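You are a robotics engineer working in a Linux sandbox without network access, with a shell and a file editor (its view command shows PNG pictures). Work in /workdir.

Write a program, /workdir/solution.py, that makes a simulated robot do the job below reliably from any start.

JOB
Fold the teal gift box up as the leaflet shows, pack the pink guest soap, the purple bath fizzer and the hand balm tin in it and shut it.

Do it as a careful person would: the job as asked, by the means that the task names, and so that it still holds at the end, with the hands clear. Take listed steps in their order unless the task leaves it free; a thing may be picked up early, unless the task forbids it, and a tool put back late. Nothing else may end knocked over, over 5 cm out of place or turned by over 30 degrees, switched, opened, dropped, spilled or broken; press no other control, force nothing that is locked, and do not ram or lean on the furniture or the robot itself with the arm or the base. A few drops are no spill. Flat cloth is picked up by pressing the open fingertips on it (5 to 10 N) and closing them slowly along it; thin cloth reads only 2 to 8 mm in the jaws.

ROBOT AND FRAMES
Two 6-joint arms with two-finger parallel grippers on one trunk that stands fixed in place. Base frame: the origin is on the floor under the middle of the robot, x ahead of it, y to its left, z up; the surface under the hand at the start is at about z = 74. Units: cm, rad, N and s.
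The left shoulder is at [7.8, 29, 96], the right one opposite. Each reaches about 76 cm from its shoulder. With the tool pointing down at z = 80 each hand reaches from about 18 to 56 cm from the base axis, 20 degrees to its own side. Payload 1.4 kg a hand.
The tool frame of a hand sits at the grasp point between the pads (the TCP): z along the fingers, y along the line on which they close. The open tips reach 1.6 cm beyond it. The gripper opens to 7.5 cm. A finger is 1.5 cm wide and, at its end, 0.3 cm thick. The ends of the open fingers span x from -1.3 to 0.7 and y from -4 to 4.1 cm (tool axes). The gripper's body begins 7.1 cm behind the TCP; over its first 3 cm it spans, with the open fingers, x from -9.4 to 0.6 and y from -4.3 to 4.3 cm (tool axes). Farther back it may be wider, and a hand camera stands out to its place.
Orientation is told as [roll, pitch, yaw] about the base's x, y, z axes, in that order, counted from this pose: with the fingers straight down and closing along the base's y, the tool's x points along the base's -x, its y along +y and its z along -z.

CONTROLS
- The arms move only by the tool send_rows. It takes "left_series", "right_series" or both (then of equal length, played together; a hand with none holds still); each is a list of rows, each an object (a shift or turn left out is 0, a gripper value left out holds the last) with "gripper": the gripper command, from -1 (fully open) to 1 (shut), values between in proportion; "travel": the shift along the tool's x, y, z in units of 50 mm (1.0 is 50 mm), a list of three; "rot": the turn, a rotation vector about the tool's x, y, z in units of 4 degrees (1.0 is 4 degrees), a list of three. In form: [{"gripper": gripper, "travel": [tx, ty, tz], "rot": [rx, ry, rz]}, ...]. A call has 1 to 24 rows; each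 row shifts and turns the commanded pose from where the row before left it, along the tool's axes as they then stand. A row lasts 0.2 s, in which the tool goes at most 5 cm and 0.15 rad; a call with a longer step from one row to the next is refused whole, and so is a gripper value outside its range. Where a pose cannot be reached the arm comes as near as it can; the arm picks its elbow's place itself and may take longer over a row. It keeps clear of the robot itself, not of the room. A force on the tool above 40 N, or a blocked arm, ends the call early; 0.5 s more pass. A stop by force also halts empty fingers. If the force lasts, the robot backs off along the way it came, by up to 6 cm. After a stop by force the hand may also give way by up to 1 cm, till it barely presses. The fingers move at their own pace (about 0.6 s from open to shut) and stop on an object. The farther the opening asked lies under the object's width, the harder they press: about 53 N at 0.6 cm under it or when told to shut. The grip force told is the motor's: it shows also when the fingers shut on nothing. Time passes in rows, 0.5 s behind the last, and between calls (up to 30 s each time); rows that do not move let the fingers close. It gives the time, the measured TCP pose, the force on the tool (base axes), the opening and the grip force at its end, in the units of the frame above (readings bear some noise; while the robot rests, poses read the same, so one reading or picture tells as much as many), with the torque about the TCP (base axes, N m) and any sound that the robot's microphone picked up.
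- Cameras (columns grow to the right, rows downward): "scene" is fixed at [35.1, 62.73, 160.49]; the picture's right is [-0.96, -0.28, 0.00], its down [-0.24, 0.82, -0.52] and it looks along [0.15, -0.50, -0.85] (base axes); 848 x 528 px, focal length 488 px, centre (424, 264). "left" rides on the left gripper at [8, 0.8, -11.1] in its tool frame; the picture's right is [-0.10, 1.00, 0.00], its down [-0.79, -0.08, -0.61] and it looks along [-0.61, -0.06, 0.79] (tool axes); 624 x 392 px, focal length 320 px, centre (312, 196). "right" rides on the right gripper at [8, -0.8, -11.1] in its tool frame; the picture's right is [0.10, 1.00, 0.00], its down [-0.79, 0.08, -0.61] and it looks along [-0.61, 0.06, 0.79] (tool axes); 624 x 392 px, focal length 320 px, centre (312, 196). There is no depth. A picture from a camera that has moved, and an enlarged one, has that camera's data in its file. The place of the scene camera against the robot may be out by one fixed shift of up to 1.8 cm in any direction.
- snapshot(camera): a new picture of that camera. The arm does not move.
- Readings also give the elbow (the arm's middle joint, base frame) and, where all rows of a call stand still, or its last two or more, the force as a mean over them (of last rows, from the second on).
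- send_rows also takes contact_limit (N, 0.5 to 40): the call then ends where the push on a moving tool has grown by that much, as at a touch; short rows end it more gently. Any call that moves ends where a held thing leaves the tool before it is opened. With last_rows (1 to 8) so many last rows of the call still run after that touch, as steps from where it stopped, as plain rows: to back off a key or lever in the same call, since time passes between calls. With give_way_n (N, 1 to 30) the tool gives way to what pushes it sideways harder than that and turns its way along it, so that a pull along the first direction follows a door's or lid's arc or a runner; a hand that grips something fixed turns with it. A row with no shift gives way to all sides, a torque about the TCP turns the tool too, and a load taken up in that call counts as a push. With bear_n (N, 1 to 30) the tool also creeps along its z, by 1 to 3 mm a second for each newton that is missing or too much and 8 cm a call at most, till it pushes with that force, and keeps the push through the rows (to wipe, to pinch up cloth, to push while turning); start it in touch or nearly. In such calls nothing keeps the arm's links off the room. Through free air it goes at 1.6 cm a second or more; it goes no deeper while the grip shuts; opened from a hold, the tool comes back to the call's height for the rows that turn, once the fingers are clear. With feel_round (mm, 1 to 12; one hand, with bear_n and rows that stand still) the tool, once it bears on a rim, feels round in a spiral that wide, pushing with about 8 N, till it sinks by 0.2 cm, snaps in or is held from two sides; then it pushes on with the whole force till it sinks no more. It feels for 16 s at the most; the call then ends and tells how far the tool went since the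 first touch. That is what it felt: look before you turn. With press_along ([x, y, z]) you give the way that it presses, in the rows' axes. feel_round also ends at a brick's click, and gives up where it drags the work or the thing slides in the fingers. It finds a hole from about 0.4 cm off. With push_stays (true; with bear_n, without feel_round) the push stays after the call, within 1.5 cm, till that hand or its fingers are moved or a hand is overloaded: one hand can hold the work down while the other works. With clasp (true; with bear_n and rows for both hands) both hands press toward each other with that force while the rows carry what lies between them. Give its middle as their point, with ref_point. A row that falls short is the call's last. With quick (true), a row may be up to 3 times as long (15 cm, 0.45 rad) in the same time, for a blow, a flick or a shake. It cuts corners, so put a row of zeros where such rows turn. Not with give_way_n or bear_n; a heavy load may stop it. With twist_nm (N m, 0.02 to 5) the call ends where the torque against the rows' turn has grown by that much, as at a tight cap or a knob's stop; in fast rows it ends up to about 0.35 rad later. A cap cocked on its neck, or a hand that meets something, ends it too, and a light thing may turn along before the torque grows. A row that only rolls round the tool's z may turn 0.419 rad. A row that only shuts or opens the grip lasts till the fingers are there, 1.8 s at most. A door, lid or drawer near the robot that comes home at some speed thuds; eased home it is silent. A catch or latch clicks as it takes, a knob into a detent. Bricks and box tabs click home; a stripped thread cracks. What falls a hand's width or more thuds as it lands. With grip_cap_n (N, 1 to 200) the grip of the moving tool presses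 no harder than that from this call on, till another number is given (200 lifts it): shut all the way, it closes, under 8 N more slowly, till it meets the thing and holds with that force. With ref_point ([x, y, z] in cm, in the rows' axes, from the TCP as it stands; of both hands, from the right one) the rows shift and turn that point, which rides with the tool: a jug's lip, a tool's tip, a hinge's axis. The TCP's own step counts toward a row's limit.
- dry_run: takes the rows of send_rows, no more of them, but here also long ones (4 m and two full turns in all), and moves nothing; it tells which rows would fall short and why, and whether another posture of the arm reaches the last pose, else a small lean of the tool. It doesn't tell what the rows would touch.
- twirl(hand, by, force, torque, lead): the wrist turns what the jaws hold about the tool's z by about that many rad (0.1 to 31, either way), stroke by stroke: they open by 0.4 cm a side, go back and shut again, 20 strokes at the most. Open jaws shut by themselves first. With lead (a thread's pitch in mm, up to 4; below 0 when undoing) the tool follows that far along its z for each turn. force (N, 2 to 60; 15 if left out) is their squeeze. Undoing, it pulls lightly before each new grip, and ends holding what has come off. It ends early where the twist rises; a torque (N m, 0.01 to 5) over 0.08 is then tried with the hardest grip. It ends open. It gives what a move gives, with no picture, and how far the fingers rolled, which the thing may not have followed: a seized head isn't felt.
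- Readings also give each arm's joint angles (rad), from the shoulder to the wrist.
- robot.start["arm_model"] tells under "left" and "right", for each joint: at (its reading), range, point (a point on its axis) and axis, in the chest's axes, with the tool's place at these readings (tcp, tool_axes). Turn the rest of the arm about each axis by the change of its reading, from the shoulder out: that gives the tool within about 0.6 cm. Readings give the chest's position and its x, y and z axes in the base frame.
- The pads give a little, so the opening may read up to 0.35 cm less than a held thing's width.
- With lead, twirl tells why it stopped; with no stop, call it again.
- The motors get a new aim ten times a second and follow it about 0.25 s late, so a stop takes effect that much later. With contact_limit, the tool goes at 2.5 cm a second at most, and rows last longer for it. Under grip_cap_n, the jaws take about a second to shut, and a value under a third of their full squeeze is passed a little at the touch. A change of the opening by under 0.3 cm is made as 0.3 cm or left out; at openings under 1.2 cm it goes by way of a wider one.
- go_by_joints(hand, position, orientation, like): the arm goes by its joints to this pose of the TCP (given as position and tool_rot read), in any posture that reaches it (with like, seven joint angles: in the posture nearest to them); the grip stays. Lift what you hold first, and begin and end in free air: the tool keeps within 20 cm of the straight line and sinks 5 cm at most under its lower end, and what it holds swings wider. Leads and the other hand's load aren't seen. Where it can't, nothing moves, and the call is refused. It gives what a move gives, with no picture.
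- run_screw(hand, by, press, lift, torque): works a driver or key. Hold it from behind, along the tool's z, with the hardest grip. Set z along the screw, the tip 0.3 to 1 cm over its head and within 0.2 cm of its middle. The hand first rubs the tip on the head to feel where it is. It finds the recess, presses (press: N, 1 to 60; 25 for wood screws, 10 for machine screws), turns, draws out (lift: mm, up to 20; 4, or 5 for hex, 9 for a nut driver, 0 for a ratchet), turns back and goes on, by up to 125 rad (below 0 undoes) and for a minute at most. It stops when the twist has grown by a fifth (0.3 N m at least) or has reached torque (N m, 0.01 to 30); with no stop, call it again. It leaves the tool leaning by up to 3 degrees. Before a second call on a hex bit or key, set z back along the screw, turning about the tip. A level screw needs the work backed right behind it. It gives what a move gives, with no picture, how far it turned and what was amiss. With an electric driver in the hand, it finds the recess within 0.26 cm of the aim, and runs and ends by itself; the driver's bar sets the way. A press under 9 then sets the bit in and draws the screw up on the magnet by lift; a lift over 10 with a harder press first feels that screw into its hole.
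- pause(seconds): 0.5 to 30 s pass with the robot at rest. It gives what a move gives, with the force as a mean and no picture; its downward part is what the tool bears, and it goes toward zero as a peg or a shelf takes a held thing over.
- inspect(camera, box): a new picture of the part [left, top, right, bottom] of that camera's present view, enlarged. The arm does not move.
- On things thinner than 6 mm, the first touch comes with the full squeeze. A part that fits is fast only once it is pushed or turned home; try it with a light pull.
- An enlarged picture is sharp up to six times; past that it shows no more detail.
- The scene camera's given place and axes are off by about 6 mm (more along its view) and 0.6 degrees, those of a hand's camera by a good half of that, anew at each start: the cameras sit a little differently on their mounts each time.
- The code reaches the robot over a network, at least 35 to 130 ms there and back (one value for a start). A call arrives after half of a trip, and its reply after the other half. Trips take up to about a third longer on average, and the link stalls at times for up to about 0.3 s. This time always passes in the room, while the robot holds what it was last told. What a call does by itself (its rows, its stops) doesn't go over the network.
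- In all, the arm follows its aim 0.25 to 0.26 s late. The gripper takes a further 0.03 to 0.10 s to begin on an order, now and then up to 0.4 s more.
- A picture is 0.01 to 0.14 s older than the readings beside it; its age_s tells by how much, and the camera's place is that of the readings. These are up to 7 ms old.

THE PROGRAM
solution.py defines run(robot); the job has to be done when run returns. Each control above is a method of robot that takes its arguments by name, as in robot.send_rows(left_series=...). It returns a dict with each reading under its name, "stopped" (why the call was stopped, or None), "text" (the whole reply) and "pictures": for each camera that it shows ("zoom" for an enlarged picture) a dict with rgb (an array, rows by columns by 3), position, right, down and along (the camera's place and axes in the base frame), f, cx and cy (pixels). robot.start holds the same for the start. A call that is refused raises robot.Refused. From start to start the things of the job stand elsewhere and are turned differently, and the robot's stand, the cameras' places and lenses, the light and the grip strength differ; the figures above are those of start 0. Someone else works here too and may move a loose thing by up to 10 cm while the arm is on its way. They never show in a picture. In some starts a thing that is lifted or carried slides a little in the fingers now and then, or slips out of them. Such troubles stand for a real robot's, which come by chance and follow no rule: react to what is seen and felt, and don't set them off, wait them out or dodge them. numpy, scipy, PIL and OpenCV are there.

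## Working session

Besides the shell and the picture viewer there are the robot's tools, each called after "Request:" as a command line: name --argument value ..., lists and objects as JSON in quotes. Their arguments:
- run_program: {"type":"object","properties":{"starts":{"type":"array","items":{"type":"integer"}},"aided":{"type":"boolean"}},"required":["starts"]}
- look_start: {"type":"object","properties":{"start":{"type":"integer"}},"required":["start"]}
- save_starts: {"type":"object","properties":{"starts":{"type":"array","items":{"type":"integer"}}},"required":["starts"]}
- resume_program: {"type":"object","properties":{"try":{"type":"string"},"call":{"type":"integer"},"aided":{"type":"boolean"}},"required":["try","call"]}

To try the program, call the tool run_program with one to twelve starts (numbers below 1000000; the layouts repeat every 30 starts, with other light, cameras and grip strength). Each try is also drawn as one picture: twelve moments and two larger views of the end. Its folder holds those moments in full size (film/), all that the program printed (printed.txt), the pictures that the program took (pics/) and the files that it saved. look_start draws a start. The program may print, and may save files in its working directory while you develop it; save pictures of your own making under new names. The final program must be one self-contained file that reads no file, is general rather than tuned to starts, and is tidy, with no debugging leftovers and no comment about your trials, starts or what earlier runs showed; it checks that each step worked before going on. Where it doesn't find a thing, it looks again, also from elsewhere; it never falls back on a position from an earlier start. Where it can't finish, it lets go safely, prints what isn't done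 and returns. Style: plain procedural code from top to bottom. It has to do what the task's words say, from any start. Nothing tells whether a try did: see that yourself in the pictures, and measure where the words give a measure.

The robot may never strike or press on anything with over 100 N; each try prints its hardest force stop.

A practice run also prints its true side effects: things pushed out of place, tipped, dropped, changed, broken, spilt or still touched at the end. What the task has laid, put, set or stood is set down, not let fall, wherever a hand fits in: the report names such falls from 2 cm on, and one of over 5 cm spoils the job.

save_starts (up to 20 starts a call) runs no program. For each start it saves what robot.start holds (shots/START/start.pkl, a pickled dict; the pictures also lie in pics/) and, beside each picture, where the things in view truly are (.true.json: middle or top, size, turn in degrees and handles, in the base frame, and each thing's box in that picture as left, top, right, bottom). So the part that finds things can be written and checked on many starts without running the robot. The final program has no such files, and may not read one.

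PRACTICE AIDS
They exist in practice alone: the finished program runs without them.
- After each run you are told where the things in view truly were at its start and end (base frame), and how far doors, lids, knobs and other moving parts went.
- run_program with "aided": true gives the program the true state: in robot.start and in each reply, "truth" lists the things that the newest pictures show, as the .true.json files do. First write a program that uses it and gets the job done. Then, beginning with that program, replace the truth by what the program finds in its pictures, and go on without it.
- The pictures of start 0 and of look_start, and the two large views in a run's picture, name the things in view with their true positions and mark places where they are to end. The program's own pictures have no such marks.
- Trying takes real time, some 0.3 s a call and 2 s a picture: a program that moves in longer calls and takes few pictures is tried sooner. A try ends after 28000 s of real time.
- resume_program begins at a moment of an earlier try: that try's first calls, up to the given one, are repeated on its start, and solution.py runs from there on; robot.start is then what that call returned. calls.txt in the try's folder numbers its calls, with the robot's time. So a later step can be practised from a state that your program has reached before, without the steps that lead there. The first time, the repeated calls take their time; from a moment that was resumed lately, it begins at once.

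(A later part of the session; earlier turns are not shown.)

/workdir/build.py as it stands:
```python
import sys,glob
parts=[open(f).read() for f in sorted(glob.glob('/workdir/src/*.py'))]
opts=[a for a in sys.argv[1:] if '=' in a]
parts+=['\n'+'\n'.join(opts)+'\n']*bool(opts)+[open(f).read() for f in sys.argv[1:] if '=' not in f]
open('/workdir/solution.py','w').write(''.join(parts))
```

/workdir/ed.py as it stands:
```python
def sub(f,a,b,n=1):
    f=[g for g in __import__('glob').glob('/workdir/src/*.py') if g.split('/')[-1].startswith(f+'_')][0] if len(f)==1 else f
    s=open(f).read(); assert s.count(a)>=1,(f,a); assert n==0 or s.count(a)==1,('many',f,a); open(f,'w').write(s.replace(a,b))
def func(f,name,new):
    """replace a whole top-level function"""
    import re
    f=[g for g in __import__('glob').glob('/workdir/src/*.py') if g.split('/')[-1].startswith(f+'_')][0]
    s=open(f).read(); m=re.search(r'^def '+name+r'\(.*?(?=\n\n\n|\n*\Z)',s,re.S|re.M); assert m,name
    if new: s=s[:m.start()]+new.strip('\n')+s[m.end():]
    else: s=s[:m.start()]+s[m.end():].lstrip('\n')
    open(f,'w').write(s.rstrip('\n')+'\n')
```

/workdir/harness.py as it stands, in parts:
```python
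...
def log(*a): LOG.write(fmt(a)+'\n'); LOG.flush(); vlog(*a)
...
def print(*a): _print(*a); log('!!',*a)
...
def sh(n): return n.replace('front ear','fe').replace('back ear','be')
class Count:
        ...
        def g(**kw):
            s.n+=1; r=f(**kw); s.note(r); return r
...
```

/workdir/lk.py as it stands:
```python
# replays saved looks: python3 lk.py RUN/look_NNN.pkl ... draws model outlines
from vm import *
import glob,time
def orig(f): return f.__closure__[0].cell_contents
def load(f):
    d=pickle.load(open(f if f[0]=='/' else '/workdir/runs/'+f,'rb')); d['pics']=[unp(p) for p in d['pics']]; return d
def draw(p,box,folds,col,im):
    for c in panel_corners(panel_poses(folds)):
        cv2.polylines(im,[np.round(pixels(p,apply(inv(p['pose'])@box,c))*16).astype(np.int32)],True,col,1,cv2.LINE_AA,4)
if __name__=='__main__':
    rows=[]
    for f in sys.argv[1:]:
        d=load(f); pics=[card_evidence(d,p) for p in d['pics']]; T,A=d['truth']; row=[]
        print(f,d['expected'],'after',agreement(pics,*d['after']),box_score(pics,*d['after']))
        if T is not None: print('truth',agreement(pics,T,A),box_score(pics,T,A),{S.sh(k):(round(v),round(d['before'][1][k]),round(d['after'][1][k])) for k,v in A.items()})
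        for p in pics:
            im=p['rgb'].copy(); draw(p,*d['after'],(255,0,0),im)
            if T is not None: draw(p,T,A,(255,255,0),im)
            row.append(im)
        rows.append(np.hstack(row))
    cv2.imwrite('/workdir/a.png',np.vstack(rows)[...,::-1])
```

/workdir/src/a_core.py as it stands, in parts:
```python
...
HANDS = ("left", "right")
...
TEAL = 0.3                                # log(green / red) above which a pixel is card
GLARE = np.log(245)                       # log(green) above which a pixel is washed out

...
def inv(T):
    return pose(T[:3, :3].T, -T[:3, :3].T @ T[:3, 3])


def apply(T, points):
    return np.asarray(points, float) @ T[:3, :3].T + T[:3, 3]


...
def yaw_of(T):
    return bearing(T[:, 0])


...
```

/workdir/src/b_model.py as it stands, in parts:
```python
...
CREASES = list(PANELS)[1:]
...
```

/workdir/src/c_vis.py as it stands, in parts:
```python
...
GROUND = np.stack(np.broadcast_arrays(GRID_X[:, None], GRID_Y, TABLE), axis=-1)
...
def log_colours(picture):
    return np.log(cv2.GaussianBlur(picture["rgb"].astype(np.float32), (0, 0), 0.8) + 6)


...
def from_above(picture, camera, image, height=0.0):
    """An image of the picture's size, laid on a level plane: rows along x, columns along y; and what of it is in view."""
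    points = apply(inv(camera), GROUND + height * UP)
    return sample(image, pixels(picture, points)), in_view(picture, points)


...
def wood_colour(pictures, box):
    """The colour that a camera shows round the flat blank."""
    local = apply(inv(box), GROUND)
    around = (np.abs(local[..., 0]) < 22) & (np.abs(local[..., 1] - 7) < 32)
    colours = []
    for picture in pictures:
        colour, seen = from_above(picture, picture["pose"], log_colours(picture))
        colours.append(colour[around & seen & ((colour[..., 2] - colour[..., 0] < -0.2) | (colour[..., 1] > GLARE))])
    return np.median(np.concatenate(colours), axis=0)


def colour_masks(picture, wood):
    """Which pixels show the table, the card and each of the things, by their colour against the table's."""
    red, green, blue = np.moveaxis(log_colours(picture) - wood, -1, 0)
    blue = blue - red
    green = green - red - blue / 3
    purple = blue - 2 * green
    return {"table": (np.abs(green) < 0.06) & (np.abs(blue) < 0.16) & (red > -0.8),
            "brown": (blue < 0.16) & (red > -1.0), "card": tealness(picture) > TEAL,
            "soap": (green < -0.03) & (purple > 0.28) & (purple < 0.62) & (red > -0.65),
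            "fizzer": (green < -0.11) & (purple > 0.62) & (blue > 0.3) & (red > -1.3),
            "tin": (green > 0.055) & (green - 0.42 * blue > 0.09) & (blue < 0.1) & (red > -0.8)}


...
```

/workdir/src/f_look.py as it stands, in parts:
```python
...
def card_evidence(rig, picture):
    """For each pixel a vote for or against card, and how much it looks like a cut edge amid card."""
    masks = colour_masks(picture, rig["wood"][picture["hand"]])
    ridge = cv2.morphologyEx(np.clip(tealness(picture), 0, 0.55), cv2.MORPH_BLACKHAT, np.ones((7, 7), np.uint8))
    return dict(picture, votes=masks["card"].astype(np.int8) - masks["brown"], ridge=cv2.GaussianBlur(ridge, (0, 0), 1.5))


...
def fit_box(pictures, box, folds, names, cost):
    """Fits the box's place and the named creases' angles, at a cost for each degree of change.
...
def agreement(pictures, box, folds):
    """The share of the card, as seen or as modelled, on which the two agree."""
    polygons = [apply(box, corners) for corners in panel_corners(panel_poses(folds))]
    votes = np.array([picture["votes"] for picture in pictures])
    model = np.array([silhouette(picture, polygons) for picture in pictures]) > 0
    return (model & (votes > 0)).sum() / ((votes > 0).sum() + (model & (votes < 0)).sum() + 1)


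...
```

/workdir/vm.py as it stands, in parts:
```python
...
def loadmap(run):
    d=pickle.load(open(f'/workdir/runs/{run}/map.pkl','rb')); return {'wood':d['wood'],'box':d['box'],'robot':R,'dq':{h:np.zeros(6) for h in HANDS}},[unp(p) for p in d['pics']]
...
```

View /workdir/a.png

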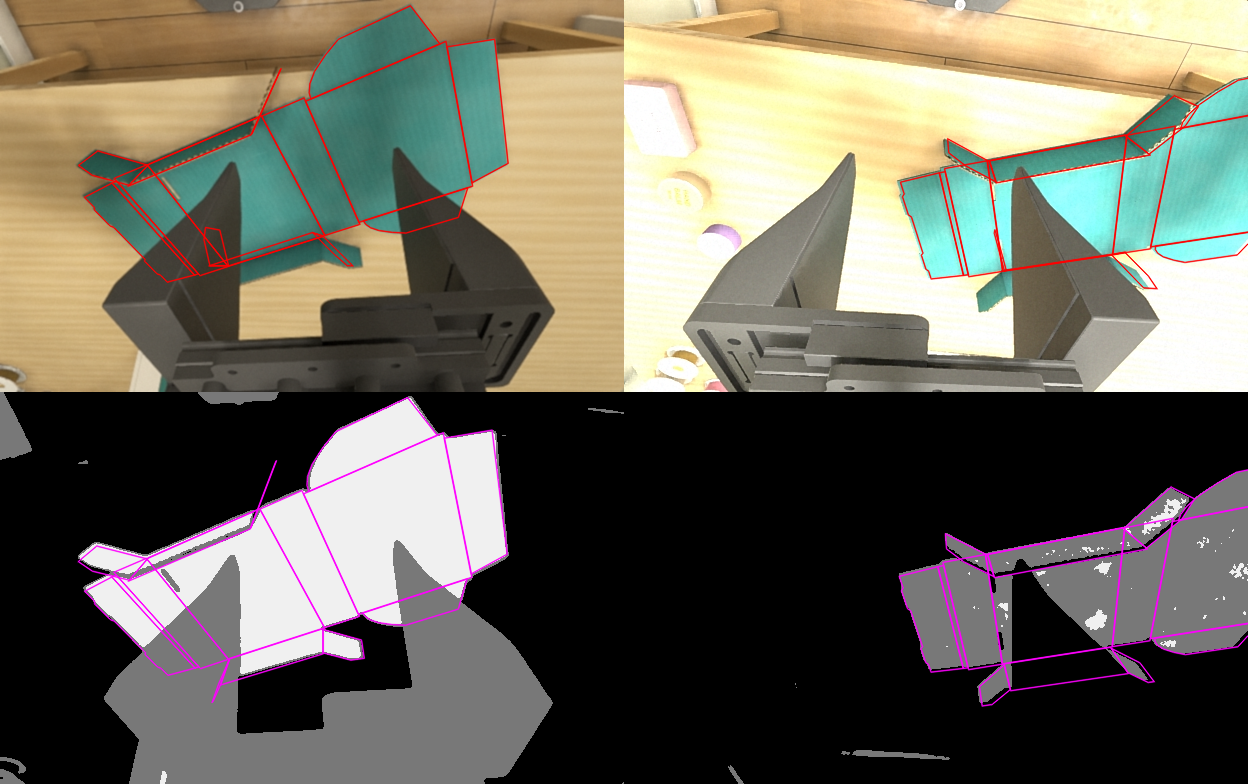

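```bash
cd /workdir && cat > /tmp/t.py <<'E'
import sys; sys.path.insert(0,'/workdir')
from lk import *
np.set_printoptions(precision=3)
rig,pics=loadmap('111_start251'); print(rig['wood'])
ps=[p for p in pics if p['hand']=='right']; print(len(ps), wood_colour(ps[:-2],rig['box']))
local = apply(inv(rig['box']), GROUND); around = (np.abs(local[..., 0]) < 22) & (np.abs(local[..., 1] - 7) < 32)
for p in ps:
    c,seen=from_above(p,p['pose'],log_colours(p)); m=around&seen&((c[...,2]-c[...,0]<-.2)|(c[...,1]>GLARE))
    print(m.sum(),np.percentile(c[m],[10,50,90],axis=0).T.ravel(),c.dtype)
d=load('111_start251/look_160.pkl'); p=d['pics'][1]; print(d['wood'],p['rgb'][200,250],log_colours(p)[200,250],p['rgb'][200,470],p['rgb'][280,150])
E
python3 /tmp/t.py
```

```text
{'left': array([5.345, 5.201, 4.868], dtype=float32), 'right': array([5.027, 5.553, 5.454], dtype=float32)}
8 [5.026 5.554 5.455]
6204 [4.677 5.032 5.563 4.602 5.558 5.564 4.401 5.476 5.536] float32
2937 [4.664 5.559 5.564 4.583 5.556 5.563 4.407 5.378 5.465] float32
6676 [4.451 4.826 5.562 4.395 4.775 5.563 4.199 4.583 5.561] float32
2625 [4.677 5.077 5.563 4.609 5.513 5.563 4.41  5.282 5.555] float32
6713 [4.715 5.052 5.563 4.63  5.559 5.564 4.439 5.489 5.544] float32
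6904 [4.625 5.029 5.563 4.52  5.553 5.563 4.296 5.462 5.52 ] float32
3372 [4.913 5.415 5.563 5.512 5.557 5.564 5.349 5.469 5.515] float32
4923 [4.575 4.985 5.563 4.479 5.551 5.563 4.248 5.449 5.514] float32
{'left': array([5.345, 5.201, 4.868], dtype=float32), 'right': array([5.027, 5.553, 5.454], dtype=float32)} [252 253 207] [5.558 5.561 5.359] [144 255 252] [144 143 131]
```

```bash
cd /workdir && cat > /tmp/e.py <<'E'
from ed import *
sub('c','| (colour[..., 1] > GLARE))])','| (colour[..., 0] > GLARE))])')
sub('c','''    purple = blue - 2 * green
''','''    purple = blue - 2 * green
    dark = np.interp(wood[1] - GLARE, (-0.15, 0.05), (-1.0, -0.4))          # the fingers are darker than this
''')
sub('c','(blue < 0.16) & (red > -1.0), "card"','(blue < 0.16) & (red > dark), "card"')
sub('a','# log(green) above which a pixel is washed out','# log(brightness) above which a colour is washed out')
E
PYTHONPATH=. python3 /tmp/e.py; python3 build.py harness.py; cat > /tmp/t.py <<'E'
import sys; sys.path.insert(0,'/workdir')
from lk import *
np.set_printoptions(precision=2)
for run in ('111_start251','111_start350'):
    rig,ps=loadmap(run); wood={h:wood_colour([p for p in ps[:-2] if p['hand']==h],rig['box']) for h in HANDS}; print(rig['wood'],wood)
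    for f in sorted(glob.glob(f'/workdir/runs/{run}/look_*.pkl'))[::1 if '251' in run else 2]:
        d=load(f); d['wood']=wood; pics=[card_evidence(d,p) for p in d['pics']]; T,A=d['truth']; B,F=d['before']; ex=d['expected']
        gs=[F|ex]+[F]*bool(ex); gs=[g|{'hanging':r} for g in gs for r in (False,True) if 8<g['back']<50 or not r]
        names=[n for n in CREASES if n in ex or n=='back' and F[n]>8]
        _,b,fo=max((fit_box(pics,B,g,names,.3) for g in gs),key=lambda x:x[0]); E=inv(T)@b
        print(f[-7:-4],E[:2,3],round(yaw_of(E),1),round(agreement(pics,b,fo),2),[f"{S.sh(n)}={fo[n]:.0f}/{d['after'][1][n]:.0f}/{A.get(n,0):.0f}" for n in names])
E
python3 /tmp/t.py
```

```text
{'left': array([5.35, 5.2 , 4.87], dtype=float32), 'right': array([5.03, 5.55, 5.45], dtype=float32)} {'left': array([5.35, 5.2 , 4.87], dtype=float32), 'right': array([5.56, 5.55, 5.3 ], dtype=float32)}
079 [0.15 0.35] -0.0 0.96 []
088 [0.05 0.24] -0.2 0.97 []
095 [-0.34  0.12] -0.4 0.99 []
107 [-0.14  0.07] 0.0 0.99 []
119 [-0.13  0.  ] -0.4 0.99 []
139 [-0.16  0.05] -0.7 0.99 ['side-=91/90/92', 'fe-=-40/-42/-41', 'be-=-44/-39/-41']
160 [-0.19 -0.05] -0.5 0.99 ['side+=96/138/92', 'fe+=-38/86/-42', 'be+=-44/-60/-42']
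177 [-0.2   0.05] -0.4 0.99 ['side+=100/138/96', 'fe+=-39/86/-45', 'be+=-47/4/-45']
194 [-0.2  0.1] -0.4 0.99 ['side+=101/138/97', 'fe+=-41/86/-45', 'be+=-47/4/-45']
211 [-0.1   0.12] -0.4 0.99 ['side+=101/138/97', 'fe+=-38/85/-45', 'be+=-47/4/-45']
{'left': array([5.32, 5.2 , 4.95], dtype=float32), 'right': array([5.18, 4.98, 4.69], dtype=float32)} {'left': array([5.32, 5.2 , 4.95], dtype=float32), 'right': array([5.21, 5.01, 4.73], dtype=float32)}
053 [-0.1  0.1] -0.0 0.97 []
100 [-0.04  0.13] 0.2 0.98 []
112 [-0.07  0.11] 0.1 0.98 []
137 [ 0.28 -0.03] 1.1 0.95 []
168 [-0.01  0.11] 0.5 0.96 []
203 [-0.02  0.14] 0.1 0.96 ['be+=91/91/86']
225 [0.1  0.05] 0.3 0.97 []
250 [0.17 0.12] 0.2 0.98 ['be-=89/89/86']
283 [0.1  0.05] 0.5 0.98 ['front=20/18/20', 'top=26/30/22', 'inner=4/0/2']
318 [ 0.22 -0.06] 0.8 0.97 []
351 [ 0.29 -0.05] 0.7 0.97 []
391 [ 0.18 -0.25] -0.5 0.97 []
413 [ 0.05 -0.08] 0.4 0.98 []
441 [-0.01 -0.15] 0.4 0.98 ['back=29/29/29', 'wing-=101/101/99']
469 [-0.05 -0.12] 0.5 0.98 ['back=29/29/28', 'wing+=104/104/99']
491 [ 0.02 -0.17] -0.3 0.97 ['back=26/26/27']
555 [0.03 0.07] 0.7 0.95 ['back=89/90/88', 'lid=92/92/95', 'flap=58/57/85']
```

Request:
run_program --starts '[251,350,314,318,321,322,323,325,326,327,329]' --aided true

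```text
start 251: the program ran to its end; ended at 1029 s after 470 calls; force stops 0; side effects: none; picture: runs/115_start251/film.png
truly, at the start (base frame, cm): teal gift box middle [52.6, 13.5, 74.1], turned 10.0 degrees; pink guest soap middle [30.8, -21.1, 75.2], turned 98.0 degrees; teal gift box inside top [52.6, 13.7, 74.3], turned 10.0 degrees; purple bath fizzer middle [42.1, -9.0, 75.1], turned -127.0 degrees; hand balm tin middle [39.8, -30.5, 75.0], turned -10.0 degrees; teal gift box left side middle [40.5, 11.3, 74.1], turned to 0.0 degrees (shut 90.0, open 0.0); teal gift box left back ear middle [38.6, 21.9, 74.1], turned to 0.0 degrees (shut 90.0, open 0.0); teal gift box left front ear middle [42.5, 0.8, 74.1], turned to -0.0 degrees (shut 90.0, open 0.0); teal gift box left lid wing middle [37.7, 32.6, 74.1], turned to 0.0 degrees (shut 90.0, open 0.0); teal gift box back wall middle [50.7, 24.2, 74.1], turned to -0.0 degrees (shut 90.0, open 0.0); teal gift box front wall middle [54.6, 2.9, 74.1], turned to -0.0 degrees (shut 90.0, open 0.0); teal gift box wall top middle [55.1, 0.0, 74.1], turned to -0.0 degrees (shut 90.0, open 0.0); teal gift box lid middle [48.8, 34.3, 74.1], turned to 0.0 degrees (shut 90.0, open 0.0); teal gift box inner wall middle [55.6, -2.9, 74.1], turned to -0.0 degrees (shut 90.0, open 0.0); teal gift box right side middle [64.7, 15.8, 74.1], turned to 0.0 degrees (shut 90.0, open 0.0); teal gift box right back ear middle [62.8, 26.3, 74.1], turned to 0.0 degrees (shut 90.0, open 0.0)
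truly, at the end (base frame, cm): teal gift box left lid wing middle [31.4, -6.6, 77.3], turned to 96.9 degrees (shut 90.0, open 0.0); teal gift box left side middle [30.7, -7.0, 76.8], turned to 89.7 degrees (shut 90.0, open 0.0); teal gift box lid middle [40.3, -5.9, 79.3], turned to 93.3 degrees (shut 90.0, open 0.0); teal gift box left back ear middle [33.2, 0.9, 76.8], turned to 89.5 degrees (shut 90.0, open 0.0); teal gift box wall top middle [40.7, -14.4, 79.4], turned to 93.7 degrees (shut 90.0, open 0.0); teal gift box lid flap middle [40.7, -13.6, 77.0], turned to 86.5 degrees (shut 90.0, open 0.0); teal gift box inner wall middle [40.7, -14.0, 76.8], turned to 85.5 degrees (shut 90.0, open 0.0); teal gift box front wall middle [40.7, -14.7, 76.8], turned to 89.5 degrees (shut 90.0, open 0.0); teal gift box back wall middle [39.9, 1.7, 76.8], turned to 87.7 degrees (shut 90.0, open 0.0); teal gift box right side middle [50.0, -6.1, 76.8], turned to 90.0 degrees (shut 90.0, open 0.0)
truly, parts that move: teal gift box left side turns from 90 (shut) to 0 (open) degrees: 0 at the start, 0 to 161.6 on the way, 89.7 at the end; teal gift box left back ear turns from 90 (shut) to 0 (open) degrees: 0 at the start, -78.9 to 160.1 on the way, 89.5 at the end; teal gift box left front ear turns from 90 (shut) to 0 (open) degrees: -0 at the start, -78.9 to 151.5 on the way, 89.6 at the end; teal gift box left lid wing turns from 90 (shut) to 0 (open) degrees: 0 at the start, 0 to 171.9 on the way, 96.9 at the end; teal gift box back wall turns from 90 (shut) to 0 (open) degrees: -0 at the start, -1.4 to 90.5 on the way, 87.7 at the end; teal gift box front wall turns from 90 (shut) to 0 (open) degrees: -0 at the start, -1.2 to 90.5 on the way, 89.5 at the end; teal gift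 box wall top turns from 90 (shut) to 0 (open) degrees: -0 at the start, -0.1 to 97.4 on the way, 93.7 at the end; teal gift box lid turns from 90 (shut) to 0 (open) degrees: 0 at the start, -1.1 to 94.3 on the way, 93.3 at the end
Trouble with the soap: it isn't in the fingers.
Trouble with the soap: stopped in row 6 (right hand): the held thing left the tool; the commanded pose is now the measured one.
The box is folded, packed and shut.

start 350: the program ran to its end; ended at 954 s after 450 calls; force stops 0; side effects: none; picture: runs/115_start350/film.png
truly, at the start (base frame, cm): teal gift box middle [41.7, 17.9, 74.1], turned -4.0 degrees; pink guest soap middle [69.2, -14.9, 75.2], turned -91.0 degrees; teal gift box inside top [41.7, 18.0, 74.3], turned -4.0 degrees; purple bath fizzer middle [50.2, -19.8, 75.1], turned -136.0 degrees; hand balm tin middle [59.8, -9.0, 75.0], turned -117.0 degrees; teal gift box left side middle [29.4, 18.8, 74.1], turned to 0.0 degrees (shut 90.0, open 0.0); teal gift box back wall middle [42.5, 28.7, 74.1], turned to -0.0 degrees (shut 90.0, open 0.0); teal gift box left back ear middle [30.2, 29.5, 74.1], turned to 0.0 degrees (shut 90.0, open 0.0); teal gift box front wall middle [40.9, 7.1, 74.1], turned to -0.0 degrees (shut 90.0, open 0.0); teal gift box left front ear middle [28.6, 8.0, 74.1], turned to -0.0 degrees (shut 90.0, open 0.0); teal gift box wall top middle [40.7, 4.1, 74.1], turned to -0.0 degrees (shut 90.0, open 0.0); teal gift box right side middle [54.0, 17.0, 74.1], turned to 0.0 degrees (shut 90.0, open 0.0); teal gift box inner wall middle [40.5, 1.1, 74.1], turned to -0.0 degrees (shut 90.0, open 0.0); teal gift box right back ear middle [54.7, 27.7, 74.1], turned to 0.0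 degrees (shut 90.0, open 0.0); teal gift box lid middle [43.2, 38.9, 74.1], turned to 0.0 degrees (shut 90.0, open 0.0); teal gift box right front ear middle [53.2, 6.2, 74.1], turned to -0.0 degrees (shut 90.0, open 0.0)
truly, at the end (base frame, cm): teal gift box left lid wing middle [32.9, -6.3, 77.1], turned to 98.5 degrees (shut 90.0, open 0.0); teal gift box left side middle [32.1, -6.8, 76.8], turned to 89.7 degrees (shut 90.0, open 0.0); teal gift box lid middle [41.7, -5.6, 79.1], turned to 94.5 degrees (shut 90.0, open 0.0); teal gift box left back ear middle [34.6, 1.2, 76.8], turned to 89.5 degrees (shut 90.0, open 0.0); teal gift box wall top middle [42.2, -14.1, 79.4], turned to 93.6 degrees (shut 90.0, open 0.0); teal gift box inner wall middle [42.2, -13.7, 76.8], turned to 85.7 degrees (shut 90.0, open 0.0); teal gift box lid flap middle [42.2, -13.3, 76.6], turned to 85.2 degrees (shut 90.0, open 0.0); teal gift box front wall middle [42.2, -14.4, 76.8], turned to 89.5 degrees (shut 90.0, open 0.0); teal gift box back wall middle [41.3, 2.0, 76.8], turned to 87.8 degrees (shut 90.0, open 0.0); teal gift box right side middle [51.4, -5.7, 76.8], turned to 89.9 degrees (shut 90.0, open 0.0)
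truly, parts that move: teal gift box left side turns from 90 (shut) to 0 (open) degrees: 0 at the start, 0 to 161.6 on the way, 89.7 at the end; teal gift box back wall turns from 90 (shut) to 0 (open) degrees: -0 at the start, -0.6 to 90.5 on the way, 87.8 at the end; teal gift box left back ear turns from 90 (shut) to 0 (open) degrees: 0 at the start, -78.9 to 152.9 on the way, 89.5 at the end; teal gift box front wall turns from 90 (shut) to 0 (open) degrees: -0 at the start, -0.6 to 90.5 on the way, 89.5 at the end; teal gift box left front ear turns from 90 (shut) to 0 (open) degrees: -0 at the start, -78.9 to 149.4 on the way, 89.6 at the end; teal gift box wall top turns from 90 (shut) to 0 (open) degrees: -0 at the start, -0.1 to 97.6 on the way, 93.6 at the end; teal gift box right side turns from 90 (shut) to 0 (open) degrees: 0 at the start, 0 to 161.5 on the way, 89.9 at the end; teal gift box inner wall turns from 90 (shut) to 0 (open) degrees: -0 at the start, -0 to 108.5 on the way, 85.7 at the end
The box is folded, packed and shut.

start 314: the program ran to its end; ended at 981 s after 447 calls; force stops 0; side effects: none; picture: runs/115_start314/film.png
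truly, at the start (base frame, cm): teal gift box middle [50.8, 25.0, 74.1], turned -17.0 degrees; pink guest soap middle [44.7, -12.1, 75.2], turned 20.0 degrees; teal gift box inside top [50.9, 25.2, 74.3], turned -17.0 degrees; purple bath fizzer middle [58.6, -16.3, 75.1], turned -147.0 degrees; hand balm tin middle [40.4, -24.5, 75.0], turned -174.0 degrees; teal gift box left front ear middle [35.8, 18.5, 74.1], turned to -0.0 degrees (shut 90.0, open 0.0); teal gift box left side middle [39.1, 28.7, 74.1], turned to 0.0 degrees (shut 90.0, open 0.0); teal gift box wall top middle [46.7, 11.8, 74.1], turned to -0.0 degrees (shut 90.0, open 0.0); teal gift box front wall middle [47.5, 14.7, 74.1], turned to -0.0 degrees (shut 90.0, open 0.0); teal gift box inner wall middle [45.8, 9.0, 74.1], turned to -0.0 degrees (shut 90.0, open 0.0); teal gift box left back ear middle [42.3, 39.0, 74.1], turned to 0.0 degrees (shut 90.0, open 0.0); teal gift box back wall middle [54.1, 35.4, 74.1], turned to -0.0 degrees (shut 90.0, open 0.0); teal gift box right front ear middle [59.3, 11.1, 74.1], turned to -0.0 degrees (shut 90.0, open 0.0); teal gift box right side middle [62.6, 21.3, 74.1], turned to 0.0 degrees (shut 90.0, open 0.0)
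truly, at the end (base frame, cm): teal gift box left lid wing middle [32.2, -6.4, 77.2], turned to 98.4 degrees (shut 90.0, open 0.0); teal gift box left side middle [31.5, -6.9, 76.8], turned to 89.7 degrees (shut 90.0, open 0.0); teal gift box lid middle [41.1, -5.6, 79.2], turned to 94.0 degrees (shut 90.0, open 0.0); teal gift box left back ear middle [34.0, 1.1, 76.8], turned to 89.5 degrees (shut 90.0, open 0.0); teal gift box wall top middle [41.5, -14.2, 79.4], turned to 93.5 degrees (shut 90.0, open 0.0); teal gift box lid flap middle [41.5, -13.4, 76.8], turned to 85.7 degrees (shut 90.0, open 0.0); teal gift box inner wall middle [41.5, -13.8, 76.8], turned to 85.7 degrees (shut 90.0, open 0.0); teal gift box front wall middle [41.5, -14.5, 76.8], turned to 89.5 degrees (shut 90.0, open 0.0); teal gift box back wall middle [40.7, 1.9, 76.8], turned to 87.8 degrees (shut 90.0, open 0.0); teal gift box right side middle [50.7, -5.8, 76.8], turned to 89.8 degrees (shut 90.0, open 0.0)
truly, parts that move: teal gift box left front ear turns from 90 (shut) to 0 (open) degrees: -0 at the start, -78.9 to 151.7 on the way, 89.6 at the end; teal gift box left side turns from 90 (shut) to 0 (open) degrees: 0 at the start, 0 to 161.5 on the way, 89.7 at the end; teal gift box wall top turns from 90 (shut) to 0 (open) degrees: -0 at the start, -0.1 to 97.6 on the way, 93.5 at the end; teal gift box front wall turns from 90 (shut) to 0 (open) degrees: -0 at the start, -0.6 to 90.5 on the way, 89.5 at the end; teal gift box inner wall turns from 90 (shut) to 0 (open) degrees: -0 at the start, -0 to 108.5 on the way, 85.7 at the end; teal gift box left back ear turns from 90 (shut) to 0 (open) degrees: 0 at the start, -78.9 to 158.6 on the way, 89.5 at the end; teal gift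 box back wall turns from 90 (shut) to 0 (open) degrees: -0 at the start, -0.7 to 90.5 on the way, 87.8 at the end; teal gift box right front ear turns from 90 (shut) to 0 (open) degrees: -0 at the start, -78.9 to 119.7 on the way, 89.6 at the end
The box is folded, packed and shut.

start 318: the program ran to its end; ended at 891 s after 410 calls; force stops 0; side effects: none; picture: runs/115_start318/film.png
truly, at the start (base frame, cm): teal gift box middle [41.6, 11.6, 74.1], turned 17.0 degrees; pink guest soap middle [29.4, -14.4, 75.2], turned -113.0 degrees; teal gift box inside top [41.5, 11.8, 74.3], turned 17.0 degrees; purple bath fizzer middle [48.6, -14.2, 75.1], turned 37.0 degrees; hand balm tin middle [52.4, -26.2, 75.0], turned 71.0 degrees; teal gift box left side middle [29.8, 8.0, 74.1], turned to 0.0 degrees (shut 90.0, open 0.0); teal gift box left back ear middle [26.7, 18.3, 74.1], turned to 0.0 degrees (shut 90.0, open 0.0); teal gift box back wall middle [38.4, 22.0, 74.1], turned to -0.0 degrees (shut 90.0, open 0.0); teal gift box left front ear middle [32.9, -2.3, 74.1], turned to -0.0 degrees (shut 90.0, open 0.0); teal gift box inner wall middle [46.4, -4.4, 74.1], turned to -0.0 degrees (shut 90.0, open 0.0); teal gift box wall top middle [45.6, -1.6, 74.1], turned to -0.0 degrees (shut 90.0, open 0.0); teal gift box front wall middle [44.7, 1.2, 74.1], turned to -0.0 degrees (shut 90.0, open 0.0); teal gift box left lid wing middle [24.5, 28.9, 74.1], turned to 0.0 degrees (shut 90.0, open 0.0); teal gift box lid middle [35.4, 31.8, 74.1], turned to 0.0 degrees (shut 90.0, open 0.0); teal gift box right side middle [53.3, 15.2, 74.1], turned to 0.0 degrees (shut 90.0, open 0.0); teal gift box right back ear middle [50.2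, 25.5, 74.1], turned to 0.0 degrees (shut 90.0, open 0.0)
truly, at the end (base frame, cm): teal gift box left lid wing middle [32.8, -6.8, 77.1], turned to 98.5 degrees (shut 90.0, open 0.0); teal gift box left side middle [32.1, -7.3, 76.8], turned to 89.7 degrees (shut 90.0, open 0.0); teal gift box lid middle [41.7, -6.3, 79.1], turned to 94.6 degrees (shut 90.0, open 0.0); teal gift box left back ear middle [34.8, 0.6, 76.8], turned to 89.5 degrees (shut 90.0, open 0.0); teal gift box wall top middle [42.0, -14.9, 79.4], turned to 93.5 degrees (shut 90.0, open 0.0); teal gift box inner wall middle [41.9, -14.5, 76.8], turned to 85.7 degrees (shut 90.0, open 0.0); teal gift box lid flap middle [41.9, -14.0, 76.6], turned to 85.1 degrees (shut 90.0, open 0.0); teal gift box front wall middle [42.0, -15.2, 76.8], turned to 89.5 degrees (shut 90.0, open 0.0); teal gift box back wall middle [41.5, 1.2, 76.8], turned to 87.8 degrees (shut 90.0, open 0.0); teal gift box right side middle [51.4, -6.7, 76.8], turned to 90.2 degrees (shut 90.0, open 0.0)
truly, parts that move: teal gift box left side turns from 90 (shut) to 0 (open) degrees: 0 at the start, 0 to 161.6 on the way, 89.7 at the end; teal gift box left back ear turns from 90 (shut) to 0 (open) degrees: 0 at the start, -78.9 to 155.1 on the way, 89.5 at the end; teal gift box back wall turns from 90 (shut) to 0 (open) degrees: -0 at the start, -1.6 to 90.5 on the way, 87.8 at the end; teal gift box left front ear turns from 90 (shut) to 0 (open) degrees: -0 at the start, -78.9 to 156.8 on the way, 89.6 at the end; teal gift box inner wall turns from 90 (shut) to 0 (open) degrees: -0 at the start, -0 to 108.6 on the way, 85.7 at the end; teal gift box wall top turns from 90 (shut) to 0 (open) degrees: -0 at the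 start, -0.1 to 97.3 on the way, 93.5 at the end; teal gift box front wall turns from 90 (shut) to 0 (open) degrees: -0 at the start, -1 to 90.5 on the way, 89.5 at the end; teal gift box left lid wing turns from 90 (shut) to 0 (open) degrees: 0 at the start, 0 to 172 on the way, 98.5 at the end
The box is folded, packed and shut.

start 321: the program ran to its end; ended at 963 s after 436 calls; force stops 0; side effects: none; picture: runs/115_start321/film.png
truly, at the start (base frame, cm): teal gift box middle [35.2, 19.5, 74.1], turned 8.0 degrees; pink guest soap middle [36.6, -5.5, 75.2], turned 88.0 degrees; teal gift box inside top [35.1, 19.7, 74.3], turned 8.0 degrees; purple bath fizzer middle [33.4, -14.9, 75.1], turned 147.0 degrees; hand balm tin middle [55.6, 2.2, 75.0], turned -141.0 degrees; teal gift box left side middle [23.0, 17.8, 74.1], turned to 0.0 degrees (shut 90.0, open 0.0); teal gift box left front ear middle [24.5, 7.1, 74.1], turned to -0.0 degrees (shut 90.0, open 0.0); teal gift box front wall middle [36.7, 8.8, 74.1], turned to -0.0 degrees (shut 90.0, open 0.0); teal gift box wall top middle [37.1, 5.9, 74.1], turned to -0.0 degrees (shut 90.0, open 0.0); teal gift box left back ear middle [21.5, 28.4, 74.1], turned to 0.0 degrees (shut 90.0, open 0.0); teal gift box back wall middle [33.6, 30.2, 74.1], turned to -0.0 degrees (shut 90.0, open 0.0); teal gift box inner wall middle [37.6, 3.0, 74.1], turned to -0.0 degrees (shut 90.0, open 0.0); teal gift box right side middle [47.4, 21.3, 74.1], turned to 0.0 degrees (shut 90.0, open 0.0); teal gift box right front ear middle [48.9, 10.6, 74.1], turned to -0.0 degrees (shut 90.0, open 0.0); teal gift box right back ear middle [45.8, 31.9, 74.1], turned to 0.0 degrees (shut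 90.0, open 0.0); teal gift box left lid wing middle [21.0, 39.2, 74.1], turned to 0.0 degrees (shut 90.0, open 0.0)
truly, at the end (base frame, cm): teal gift box left lid wing middle [32.2, -6.2, 77.1], turned to 98.2 degrees (shut 90.0, open 0.0); teal gift box left side middle [31.4, -6.7, 76.8], turned to 89.7 degrees (shut 90.0, open 0.0); teal gift box lid middle [41.0, -5.4, 79.2], turned to 94.4 degrees (shut 90.0, open 0.0); teal gift box left back ear middle [33.9, 1.3, 76.8], turned to 89.5 degrees (shut 90.0, open 0.0); teal gift box wall top middle [41.6, -14.0, 79.5], turned to 89.4 degrees (shut 90.0, open 0.0); teal gift box inner wall middle [41.5, -13.6, 76.8], turned to 89.8 degrees (shut 90.0, open 0.0); teal gift box lid flap middle [41.5, -13.1, 76.7], turned to 85.4 degrees (shut 90.0, open 0.0); teal gift box front wall middle [41.6, -14.3, 76.8], turned to 89.5 degrees (shut 90.0, open 0.0); teal gift box back wall middle [40.6, 2.1, 76.8], turned to 87.8 degrees (shut 90.0, open 0.0); teal gift box right side middle [50.7, -5.5, 76.8], turned to 90.1 degrees (shut 90.0, open 0.0)
truly, parts that move: teal gift box left side turns from 90 (shut) to 0 (open) degrees: 0 at the start, 0 to 161.6 on the way, 89.7 at the end; teal gift box left front ear turns from 90 (shut) to 0 (open) degrees: -0 at the start, -78.9 to 148.1 on the way, 89.6 at the end; teal gift box front wall turns from 90 (shut) to 0 (open) degrees: -0 at the start, -0.7 to 90.5 on the way, 89.5 at the end; teal gift box wall top turns from 90 (shut) to 0 (open) degrees: -0 at the start, -0 to 97.9 on the way, 89.4 at the end; teal gift box left back ear turns from 90 (shut) to 0 (open) degrees: 0 at the start, -78.9 to 158.6 on the way, 89.5 at the end; teal gift box back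 wall turns from 90 (shut) to 0 (open) degrees: -0 at the start, -1 to 90.5 on the way, 87.8 at the end; teal gift box inner wall turns from 90 (shut) to 0 (open) degrees: -0 at the start, -0 to 106.1 on the way, 89.8 at the end; teal gift box right side turns from 90 (shut) to 0 (open) degrees: 0 at the start, 0 to 161.6 on the way, 90.1 at the end
The box is folded, packed and shut.

start 322: the program ran to its end; ended at 936 s after 444 calls; force stops 0; side effects: none; picture: runs/115_start322/film.png
truly, at the start (base frame, cm): teal gift box middle [48.4, 14.4, 74.1], turned 10.0 degrees; pink guest soap middle [63.4, -15.8, 75.2], turned -111.0 degrees; teal gift box inside top [48.4, 14.6, 74.3], turned 10.0 degrees; purple bath fizzer middle [35.4, -20.5, 75.1], turned -90.0 degrees; hand balm tin middle [54.4, -21.8, 75.0], turned 154.0 degrees; teal gift box left side middle [36.3, 12.3, 74.1], turned to 0.0 degrees (shut 90.0, open 0.0); teal gift box left back ear middle [34.4, 22.9, 74.1], turned to 0.0 degrees (shut 90.0, open 0.0); teal gift box left front ear middle [38.1, 1.7, 74.1], turned to -0.0 degrees (shut 90.0, open 0.0); teal gift box back wall middle [46.5, 25.1, 74.1], turned to -0.0 degrees (shut 90.0, open 0.0); teal gift box front wall middle [50.3, 3.7, 74.1], turned to -0.0 degrees (shut 90.0, open 0.0); teal gift box left lid wing middle [33.6, 33.6, 74.1], turned to 0.0 degrees (shut 90.0, open 0.0); teal gift box wall top middle [50.8, 0.8, 74.1], turned to -0.0 degrees (shut 90.0, open 0.0); teal gift box inner wall middle [51.3, -2.1, 74.1], turned to -0.0 degrees (shut 90.0, open 0.0); teal gift box lid middle [44.8, 35.2, 74.1], turned to 0.0 degrees (shut 90.0, open 0.0); teal gift box right side middle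 [60.5, 16.5, 74.1], turned to 0.0 degrees (shut 90.0, open 0.0); teal gift box right back ear middle [58.7, 27.1, 74.1], turned to 0.0 degrees (shut 90.0, open 0.0)
truly, at the end (base frame, cm): teal gift box left lid wing middle [32.8, -7.4, 77.3], turned to 98.7 degrees (shut 90.0, open 0.0); teal gift box left side middle [32.1, -7.9, 76.8], turned to 89.7 degrees (shut 90.0, open 0.0); teal gift box left back ear middle [33.7, 0.3, 76.8], turned to 89.5 degrees (shut 90.0, open 0.0); teal gift box lid middle [41.5, -5.7, 79.3], turned to 93.5 degrees (shut 90.0, open 0.0); teal gift box wall top middle [42.9, -14.1, 79.4], turned to 92.1 degrees (shut 90.0, open 0.0); teal gift box back wall middle [40.3, 1.8, 76.8], turned to 87.7 degrees (shut 90.0, open 0.0); teal gift box inner wall middle [42.8, -13.7, 76.8], turned to 87.1 degrees (shut 90.0, open 0.0); teal gift box front wall middle [42.9, -14.4, 76.8], turned to 89.5 degrees (shut 90.0, open 0.0); teal gift box right side middle [51.2, -4.8, 76.8], turned to 90.1 degrees (shut 90.0, open 0.0)
truly, parts that move: teal gift box left side turns from 90 (shut) to 0 (open) degrees: 0 at the start, 0 to 161.5 on the way, 89.7 at the end; teal gift box left back ear turns from 90 (shut) to 0 (open) degrees: 0 at the start, -78.9 to 148.3 on the way, 89.5 at the end; teal gift box left front ear turns from 90 (shut) to 0 (open) degrees: -0 at the start, -78.9 to 149.3 on the way, 89.6 at the end; teal gift box back wall turns from 90 (shut) to 0 (open) degrees: -0 at the start, -0.9 to 90.5 on the way, 87.7 at the end; teal gift box front wall turns from 90 (shut) to 0 (open) degrees: -0 at the start, -0.9 to 90.5 on the way, 89.5 at the end; teal gift box left lid wing turns from 90 (shut) to 0 (open) degrees: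 0 at the start, 0 to 172 on the way, 98.7 at the end; teal gift box wall top turns from 90 (shut) to 0 (open) degrees: -0 at the start, -0.1 to 97.9 on the way, 92.1 at the end; teal gift box inner wall turns from 90 (shut) to 0 (open) degrees: -0 at the start, -0 to 108.3 on the way, 87.1 at the end
The box is folded, packed and shut.

start 323: the program ran to its end; ended at 942 s after 439 calls; force stops 0; side effects: none; picture: runs/115_start323/film.png
truly, at the start (base frame, cm): teal gift box middle [39.5, 10.1, 74.1], turned 6.0 degrees; pink guest soap middle [33.9, -23.6, 75.2], turned -65.0 degrees; teal gift box inside top [39.5, 10.2, 74.3], turned 6.0 degrees; purple bath fizzer middle [59.4, -30.0, 75.1], turned -101.0 degrees; hand balm tin middle [61.6, -11.7, 75.0], turned 159.0 degrees; teal gift box left side middle [27.3, 8.9, 74.1], turned to 0.0 degrees (shut 90.0, open 0.0); teal gift box left front ear middle [28.3, -1.8, 74.1], turned to -0.0 degrees (shut 90.0, open 0.0); teal gift box front wall middle [40.6, -0.7, 74.1], turned to -0.0 degrees (shut 90.0, open 0.0); teal gift box left back ear middle [26.3, 19.6, 74.1], turned to 0.0 degrees (shut 90.0, open 0.0); teal gift box wall top middle [40.9, -3.7, 74.1], turned to -0.0 degrees (shut 90.0, open 0.0); teal gift box back wall middle [38.5, 20.8, 74.1], turned to -0.0 degrees (shut 90.0, open 0.0); teal gift box inner wall middle [41.1, -6.6, 74.1], turned to -0.0 degrees (shut 90.0, open 0.0); teal gift box right side middle [51.8, 11.2, 74.1], turned to 0.0 degrees (shut 90.0, open 0.0); teal gift box right front ear middle [52.8, 0.5, 74.1], turned to -0.0 degrees (shut 90.0, open 0.0); teal gift box right back ear middle [50.7, 21.9, 74.1], turned to 0.0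 degrees (shut 90.0, open 0.0); teal gift box left lid wing middle [26.3, 30.3, 74.1], turned to 0.0 degrees (shut 90.0, open 0.0)
truly, at the end (base frame, cm): teal gift box left lid wing middle [32.9, -6.2, 77.1], turned to 98.6 degrees (shut 90.0, open 0.0); teal gift box left side middle [32.1, -6.7, 76.8], turned to 89.7 degrees (shut 90.0, open 0.0); teal gift box lid middle [41.7, -5.3, 79.1], turned to 94.5 degrees (shut 90.0, open 0.0); teal gift box left back ear middle [34.5, 1.3, 76.8], turned to 89.5 degrees (shut 90.0, open 0.0); teal gift box wall top middle [42.3, -13.8, 79.4], turned to 93.7 degrees (shut 90.0, open 0.0); teal gift box inner wall middle [42.3, -13.5, 76.8], turned to 85.5 degrees (shut 90.0, open 0.0); teal gift box lid flap middle [42.3, -13.0, 76.6], turned to 85.3 degrees (shut 90.0, open 0.0); teal gift box front wall middle [42.4, -14.2, 76.8], turned to 89.5 degrees (shut 90.0, open 0.0); teal gift box back wall middle [41.2, 2.2, 76.8], turned to 87.8 degrees (shut 90.0, open 0.0); teal gift box right side middle [51.4, -5.3, 76.8], turned to 89.9 degrees (shut 90.0, open 0.0)
truly, parts that move: teal gift box left side turns from 90 (shut) to 0 (open) degrees: 0 at the start, 0 to 161.5 on the way, 89.7 at the end; teal gift box left front ear turns from 90 (shut) to 0 (open) degrees: -0 at the start, -78.9 to 149.6 on the way, 89.6 at the end; teal gift box front wall turns from 90 (shut) to 0 (open) degrees: -0 at the start, -3.1 to 90.5 on the way, 89.5 at the end; teal gift box left back ear turns from 90 (shut) to 0 (open) degrees: 0 at the start, -78.9 to 160.5 on the way, 89.5 at the end; teal gift box wall top turns from 90 (shut) to 0 (open) degrees: -0 at the start, -0.1 to 97.5 on the way, 93.7 at the end; teal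 gift box back wall turns from 90 (shut) to 0 (open) degrees: -0 at the start, -1.5 to 90.5 on the way, 87.8 at the end; teal gift box inner wall turns from 90 (shut) to 0 (open) degrees: -0 at the start, -0 to 108.8 on the way, 85.5 at the end; teal gift box right side turns from 90 (shut) to 0 (open) degrees: 0 at the start, 0 to 161.6 on the way, 89.9 at the end
The box is folded, packed and shut.

start 325: the program ran to its end; ended at 1115 s after 517 calls; force stops 0; side effects: none; picture: runs/115_start325/film.png
truly, at the start (base frame, cm): teal gift box middle [44.9, 13.3, 74.1], turned -144.0 degrees; pink guest soap middle [27.4, -7.6, 75.2], turned -153.0 degrees; teal gift box inside top [45.0, 13.2, 74.3], turned -144.0 degrees; purple bath fizzer middle [34.6, -16.2, 75.1], turned -174.0 degrees; hand balm tin middle [42.9, -24.4, 75.0], turned -143.0 degrees; teal gift box right front ear middle [28.6, 14.8, 74.1], turned to -0.0 degrees (shut 90.0, open 0.0); teal gift box right side middle [34.9, 6.1, 74.1], turned to 0.0 degrees (shut 90.0, open 0.0); teal gift box front wall middle [38.5, 22.1, 74.1], turned to -0.0 degrees (shut 90.0, open 0.0); teal gift box wall top middle [36.8, 24.5, 74.1], turned to -0.0 degrees (shut 90.0, open 0.0); teal gift box inner wall middle [35.1, 26.9, 74.1], turned to -0.0 degrees (shut 90.0, open 0.0); teal gift box right back ear middle [41.3, -2.6, 74.1], turned to 0.0 degrees (shut 90.0, open 0.0); teal gift box back wall middle [51.3, 4.6, 74.1], turned to -0.0 degrees (shut 90.0, open 0.0); teal gift box right lid wing middle [48.4, -10.6, 74.1], turned to 0.0 degrees (shut 90.0, open 0.0); teal gift box left front ear middle [48.5, 29.3, 74.1], turned to -0.0 degrees (shut 90.0, open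 0.0); teal gift box left side middle [54.9, 20.6, 74.1], turned to 0.0 degrees (shut 90.0, open 0.0); teal gift box left back ear middle [61.2, 11.9, 74.1], turned to 0.0 degrees (shut 90.0, open 0.0)
truly, at the end (base frame, cm): teal gift box left lid wing middle [32.1, -6.2, 77.1], turned to 98.8 degrees (shut 90.0, open 0.0); teal gift box left side middle [31.4, -6.7, 76.8], turned to 89.7 degrees (shut 90.0, open 0.0); teal gift box lid middle [41.0, -5.4, 79.1], turned to 94.6 degrees (shut 90.0, open 0.0); teal gift box left back ear middle [33.8, 1.3, 76.8], turned to 89.5 degrees (shut 90.0, open 0.0); teal gift box wall top middle [41.6, -13.9, 79.4], turned to 93.7 degrees (shut 90.0, open 0.0); teal gift box inner wall middle [41.5, -13.5, 76.8], turned to 85.5 degrees (shut 90.0, open 0.0); teal gift box lid flap middle [41.5, -13.1, 76.6], turned to 85.2 degrees (shut 90.0, open 0.0); teal gift box front wall middle [41.6, -14.2, 76.8], turned to 89.5 degrees (shut 90.0, open 0.0); teal gift box back wall middle [40.5, 2.2, 76.8], turned to 87.8 degrees (shut 90.0, open 0.0); teal gift box right side middle [50.7, -5.4, 76.8], turned to 90.0 degrees (shut 90.0, open 0.0)
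truly, parts that move: teal gift box right front ear turns from 90 (shut) to 0 (open) degrees: -0 at the start, -78.9 to 121.6 on the way, 89.6 at the end; teal gift box right side turns from 90 (shut) to 0 (open) degrees: 0 at the start, 0 to 161.7 on the way, 90 at the end; teal gift box front wall turns from 90 (shut) to 0 (open) degrees: -0 at the start, -1 to 90.5 on the way, 89.5 at the end; teal gift box wall top turns from 90 (shut) to 0 (open) degrees: -0 at the start, -0.1 to 97.8 on the way, 93.7 at the end; teal gift box inner wall turns from 90 (shut) to 0 (open) degrees: -0 at the start, -0 to 111.1 on the way, 85.5 at the end; teal gift box right back ear turns from 90 (shut) to 0 (open) degrees: 0 at the start, -78.9 to 114.4 on the way, 89.5 at the end; teal gift box back wall turns from 90 (shut) to 0 (open) degrees: -0 at the start, -1.1 to 90.5 on the way, 87.8 at the end; teal gift box right lid wing turns from 90 (shut) to 0 (open) degrees: 0 at the start, 0 to 172 on the way, 99.3 at the end
Trouble with the fizzer: stopped in row 9 (right hand): the held thing left the tool; the commanded pose is now the measured one.
Trouble with starting the front crease: stopped in row 6 (left hand): the held thing left the tool; the commanded pose is now the measured one.
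The box is folded, packed and shut.

start 326: the program ran to its end; ended at 933 s after 426 calls; force stops 0; side effects: none; picture: runs/115_start326/film.png
truly, at the start (base frame, cm): teal gift box middle [50.8, 4.2, 74.1], turned 9.0 degrees; pink guest soap middle [41.8, -34.9, 75.2], turned 50.0 degrees; teal gift box inside top [50.7, 4.4, 74.3], turned 9.0 degrees; purple bath fizzer middle [25.2, -24.2, 75.1], turned 33.0 degrees; hand balm tin middle [59.9, -20.6, 75.0], turned 75.0 degrees; teal gift box left back ear middle [36.9, 12.9, 74.1], turned to 0.0 degrees (shut 90.0, open 0.0); teal gift box left side middle [38.6, 2.3, 74.1], turned to 0.0 degrees (shut 90.0, open 0.0); teal gift box left lid wing middle [36.3, 23.7, 74.1], turned to 0.0 degrees (shut 90.0, open 0.0); teal gift box left front ear middle [40.3, -8.3, 74.1], turned to -0.0 degrees (shut 90.0, open 0.0); teal gift box back wall middle [49.1, 14.9, 74.1], turned to -0.0 degrees (shut 90.0, open 0.0); teal gift box lid middle [47.5, 25.1, 74.1], turned to 0.0 degrees (shut 90.0, open 0.0); teal gift box front wall middle [52.4, -6.5, 74.1], turned to -0.0 degrees (shut 90.0, open 0.0); teal gift box wall top middle [52.9, -9.4, 74.1], turned to -0.0 degrees (shut 90.0, open 0.0); teal gift box inner wall middle [53.4, -12.3, 74.1], turned to -0.0 degrees (shut 90.0, open 0.0); teal gift box lid flap middle [46.0, 34.8, 74.1], turned to 0.0 degrees (shut 90.0, open 0.0); teal gift box right back ear middle [61.2, 16.7, 74.1], turned to 0.0 degrees (shut 90.0, open 0.0)
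truly, at the end (base frame, cm): teal gift box left lid wing middle [32.1, -6.3, 77.1], turned to 98.6 degrees (shut 90.0, open 0.0); teal gift box left side middle [31.3, -6.7, 76.8], turned to 89.7 degrees (shut 90.0, open 0.0); teal gift box lid middle [40.9, -5.6, 79.2], turned to 94.4 degrees (shut 90.0, open 0.0); teal gift box left back ear middle [33.9, 1.2, 76.8], turned to 89.5 degrees (shut 90.0, open 0.0); teal gift box wall top middle [41.3, -14.1, 79.4], turned to 93.5 degrees (shut 90.0, open 0.0); teal gift box inner wall middle [41.3, -13.7, 76.8], turned to 85.7 degrees (shut 90.0, open 0.0); teal gift box lid flap middle [41.3, -13.3, 76.6], turned to 85.3 degrees (shut 90.0, open 0.0); teal gift box front wall middle [41.3, -14.5, 76.8], turned to 89.5 degrees (shut 90.0, open 0.0); teal gift box back wall middle [40.6, 2.0, 76.8], turned to 87.8 degrees (shut 90.0, open 0.0); teal gift box right side middle [50.6, -5.8, 76.8], turned to 90.2 degrees (shut 90.0, open 0.0)
truly, parts that move: teal gift box left back ear turns from 90 (shut) to 0 (open) degrees: 0 at the start, -78.9 to 156.7 on the way, 89.5 at the end; teal gift box left side turns from 90 (shut) to 0 (open) degrees: 0 at the start, 0 to 161.6 on the way, 89.7 at the end; teal gift box left lid wing turns from 90 (shut) to 0 (open) degrees: 0 at the start, 0 to 172 on the way, 98.6 at the end; teal gift box left front ear turns from 90 (shut) to 0 (open) degrees: -0 at the start, -78.9 to 147.3 on the way, 89.6 at the end; teal gift box back wall turns from 90 (shut) to 0 (open) degrees: -0 at the start, -1 to 90.5 on the way, 87.8 at the end; teal gift box lid turns from 90 (shut) to 0 (open) degrees: 0 at the start, -1.4 to 94.7 on the way, 94.4 at the end; teal gift box front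 wall turns from 90 (shut) to 0 (open) degrees: -0 at the start, -2.7 to 90.5 on the way, 89.5 at the end; teal gift box wall top turns from 90 (shut) to 0 (open) degrees: -0 at the start, -0.1 to 97.7 on the way, 93.5 at the end
The box is folded, packed and shut.

start 327: the program ran to its end; ended at 976 s after 459 calls; force stops 0; side effects: none; picture: runs/115_start327/film.png
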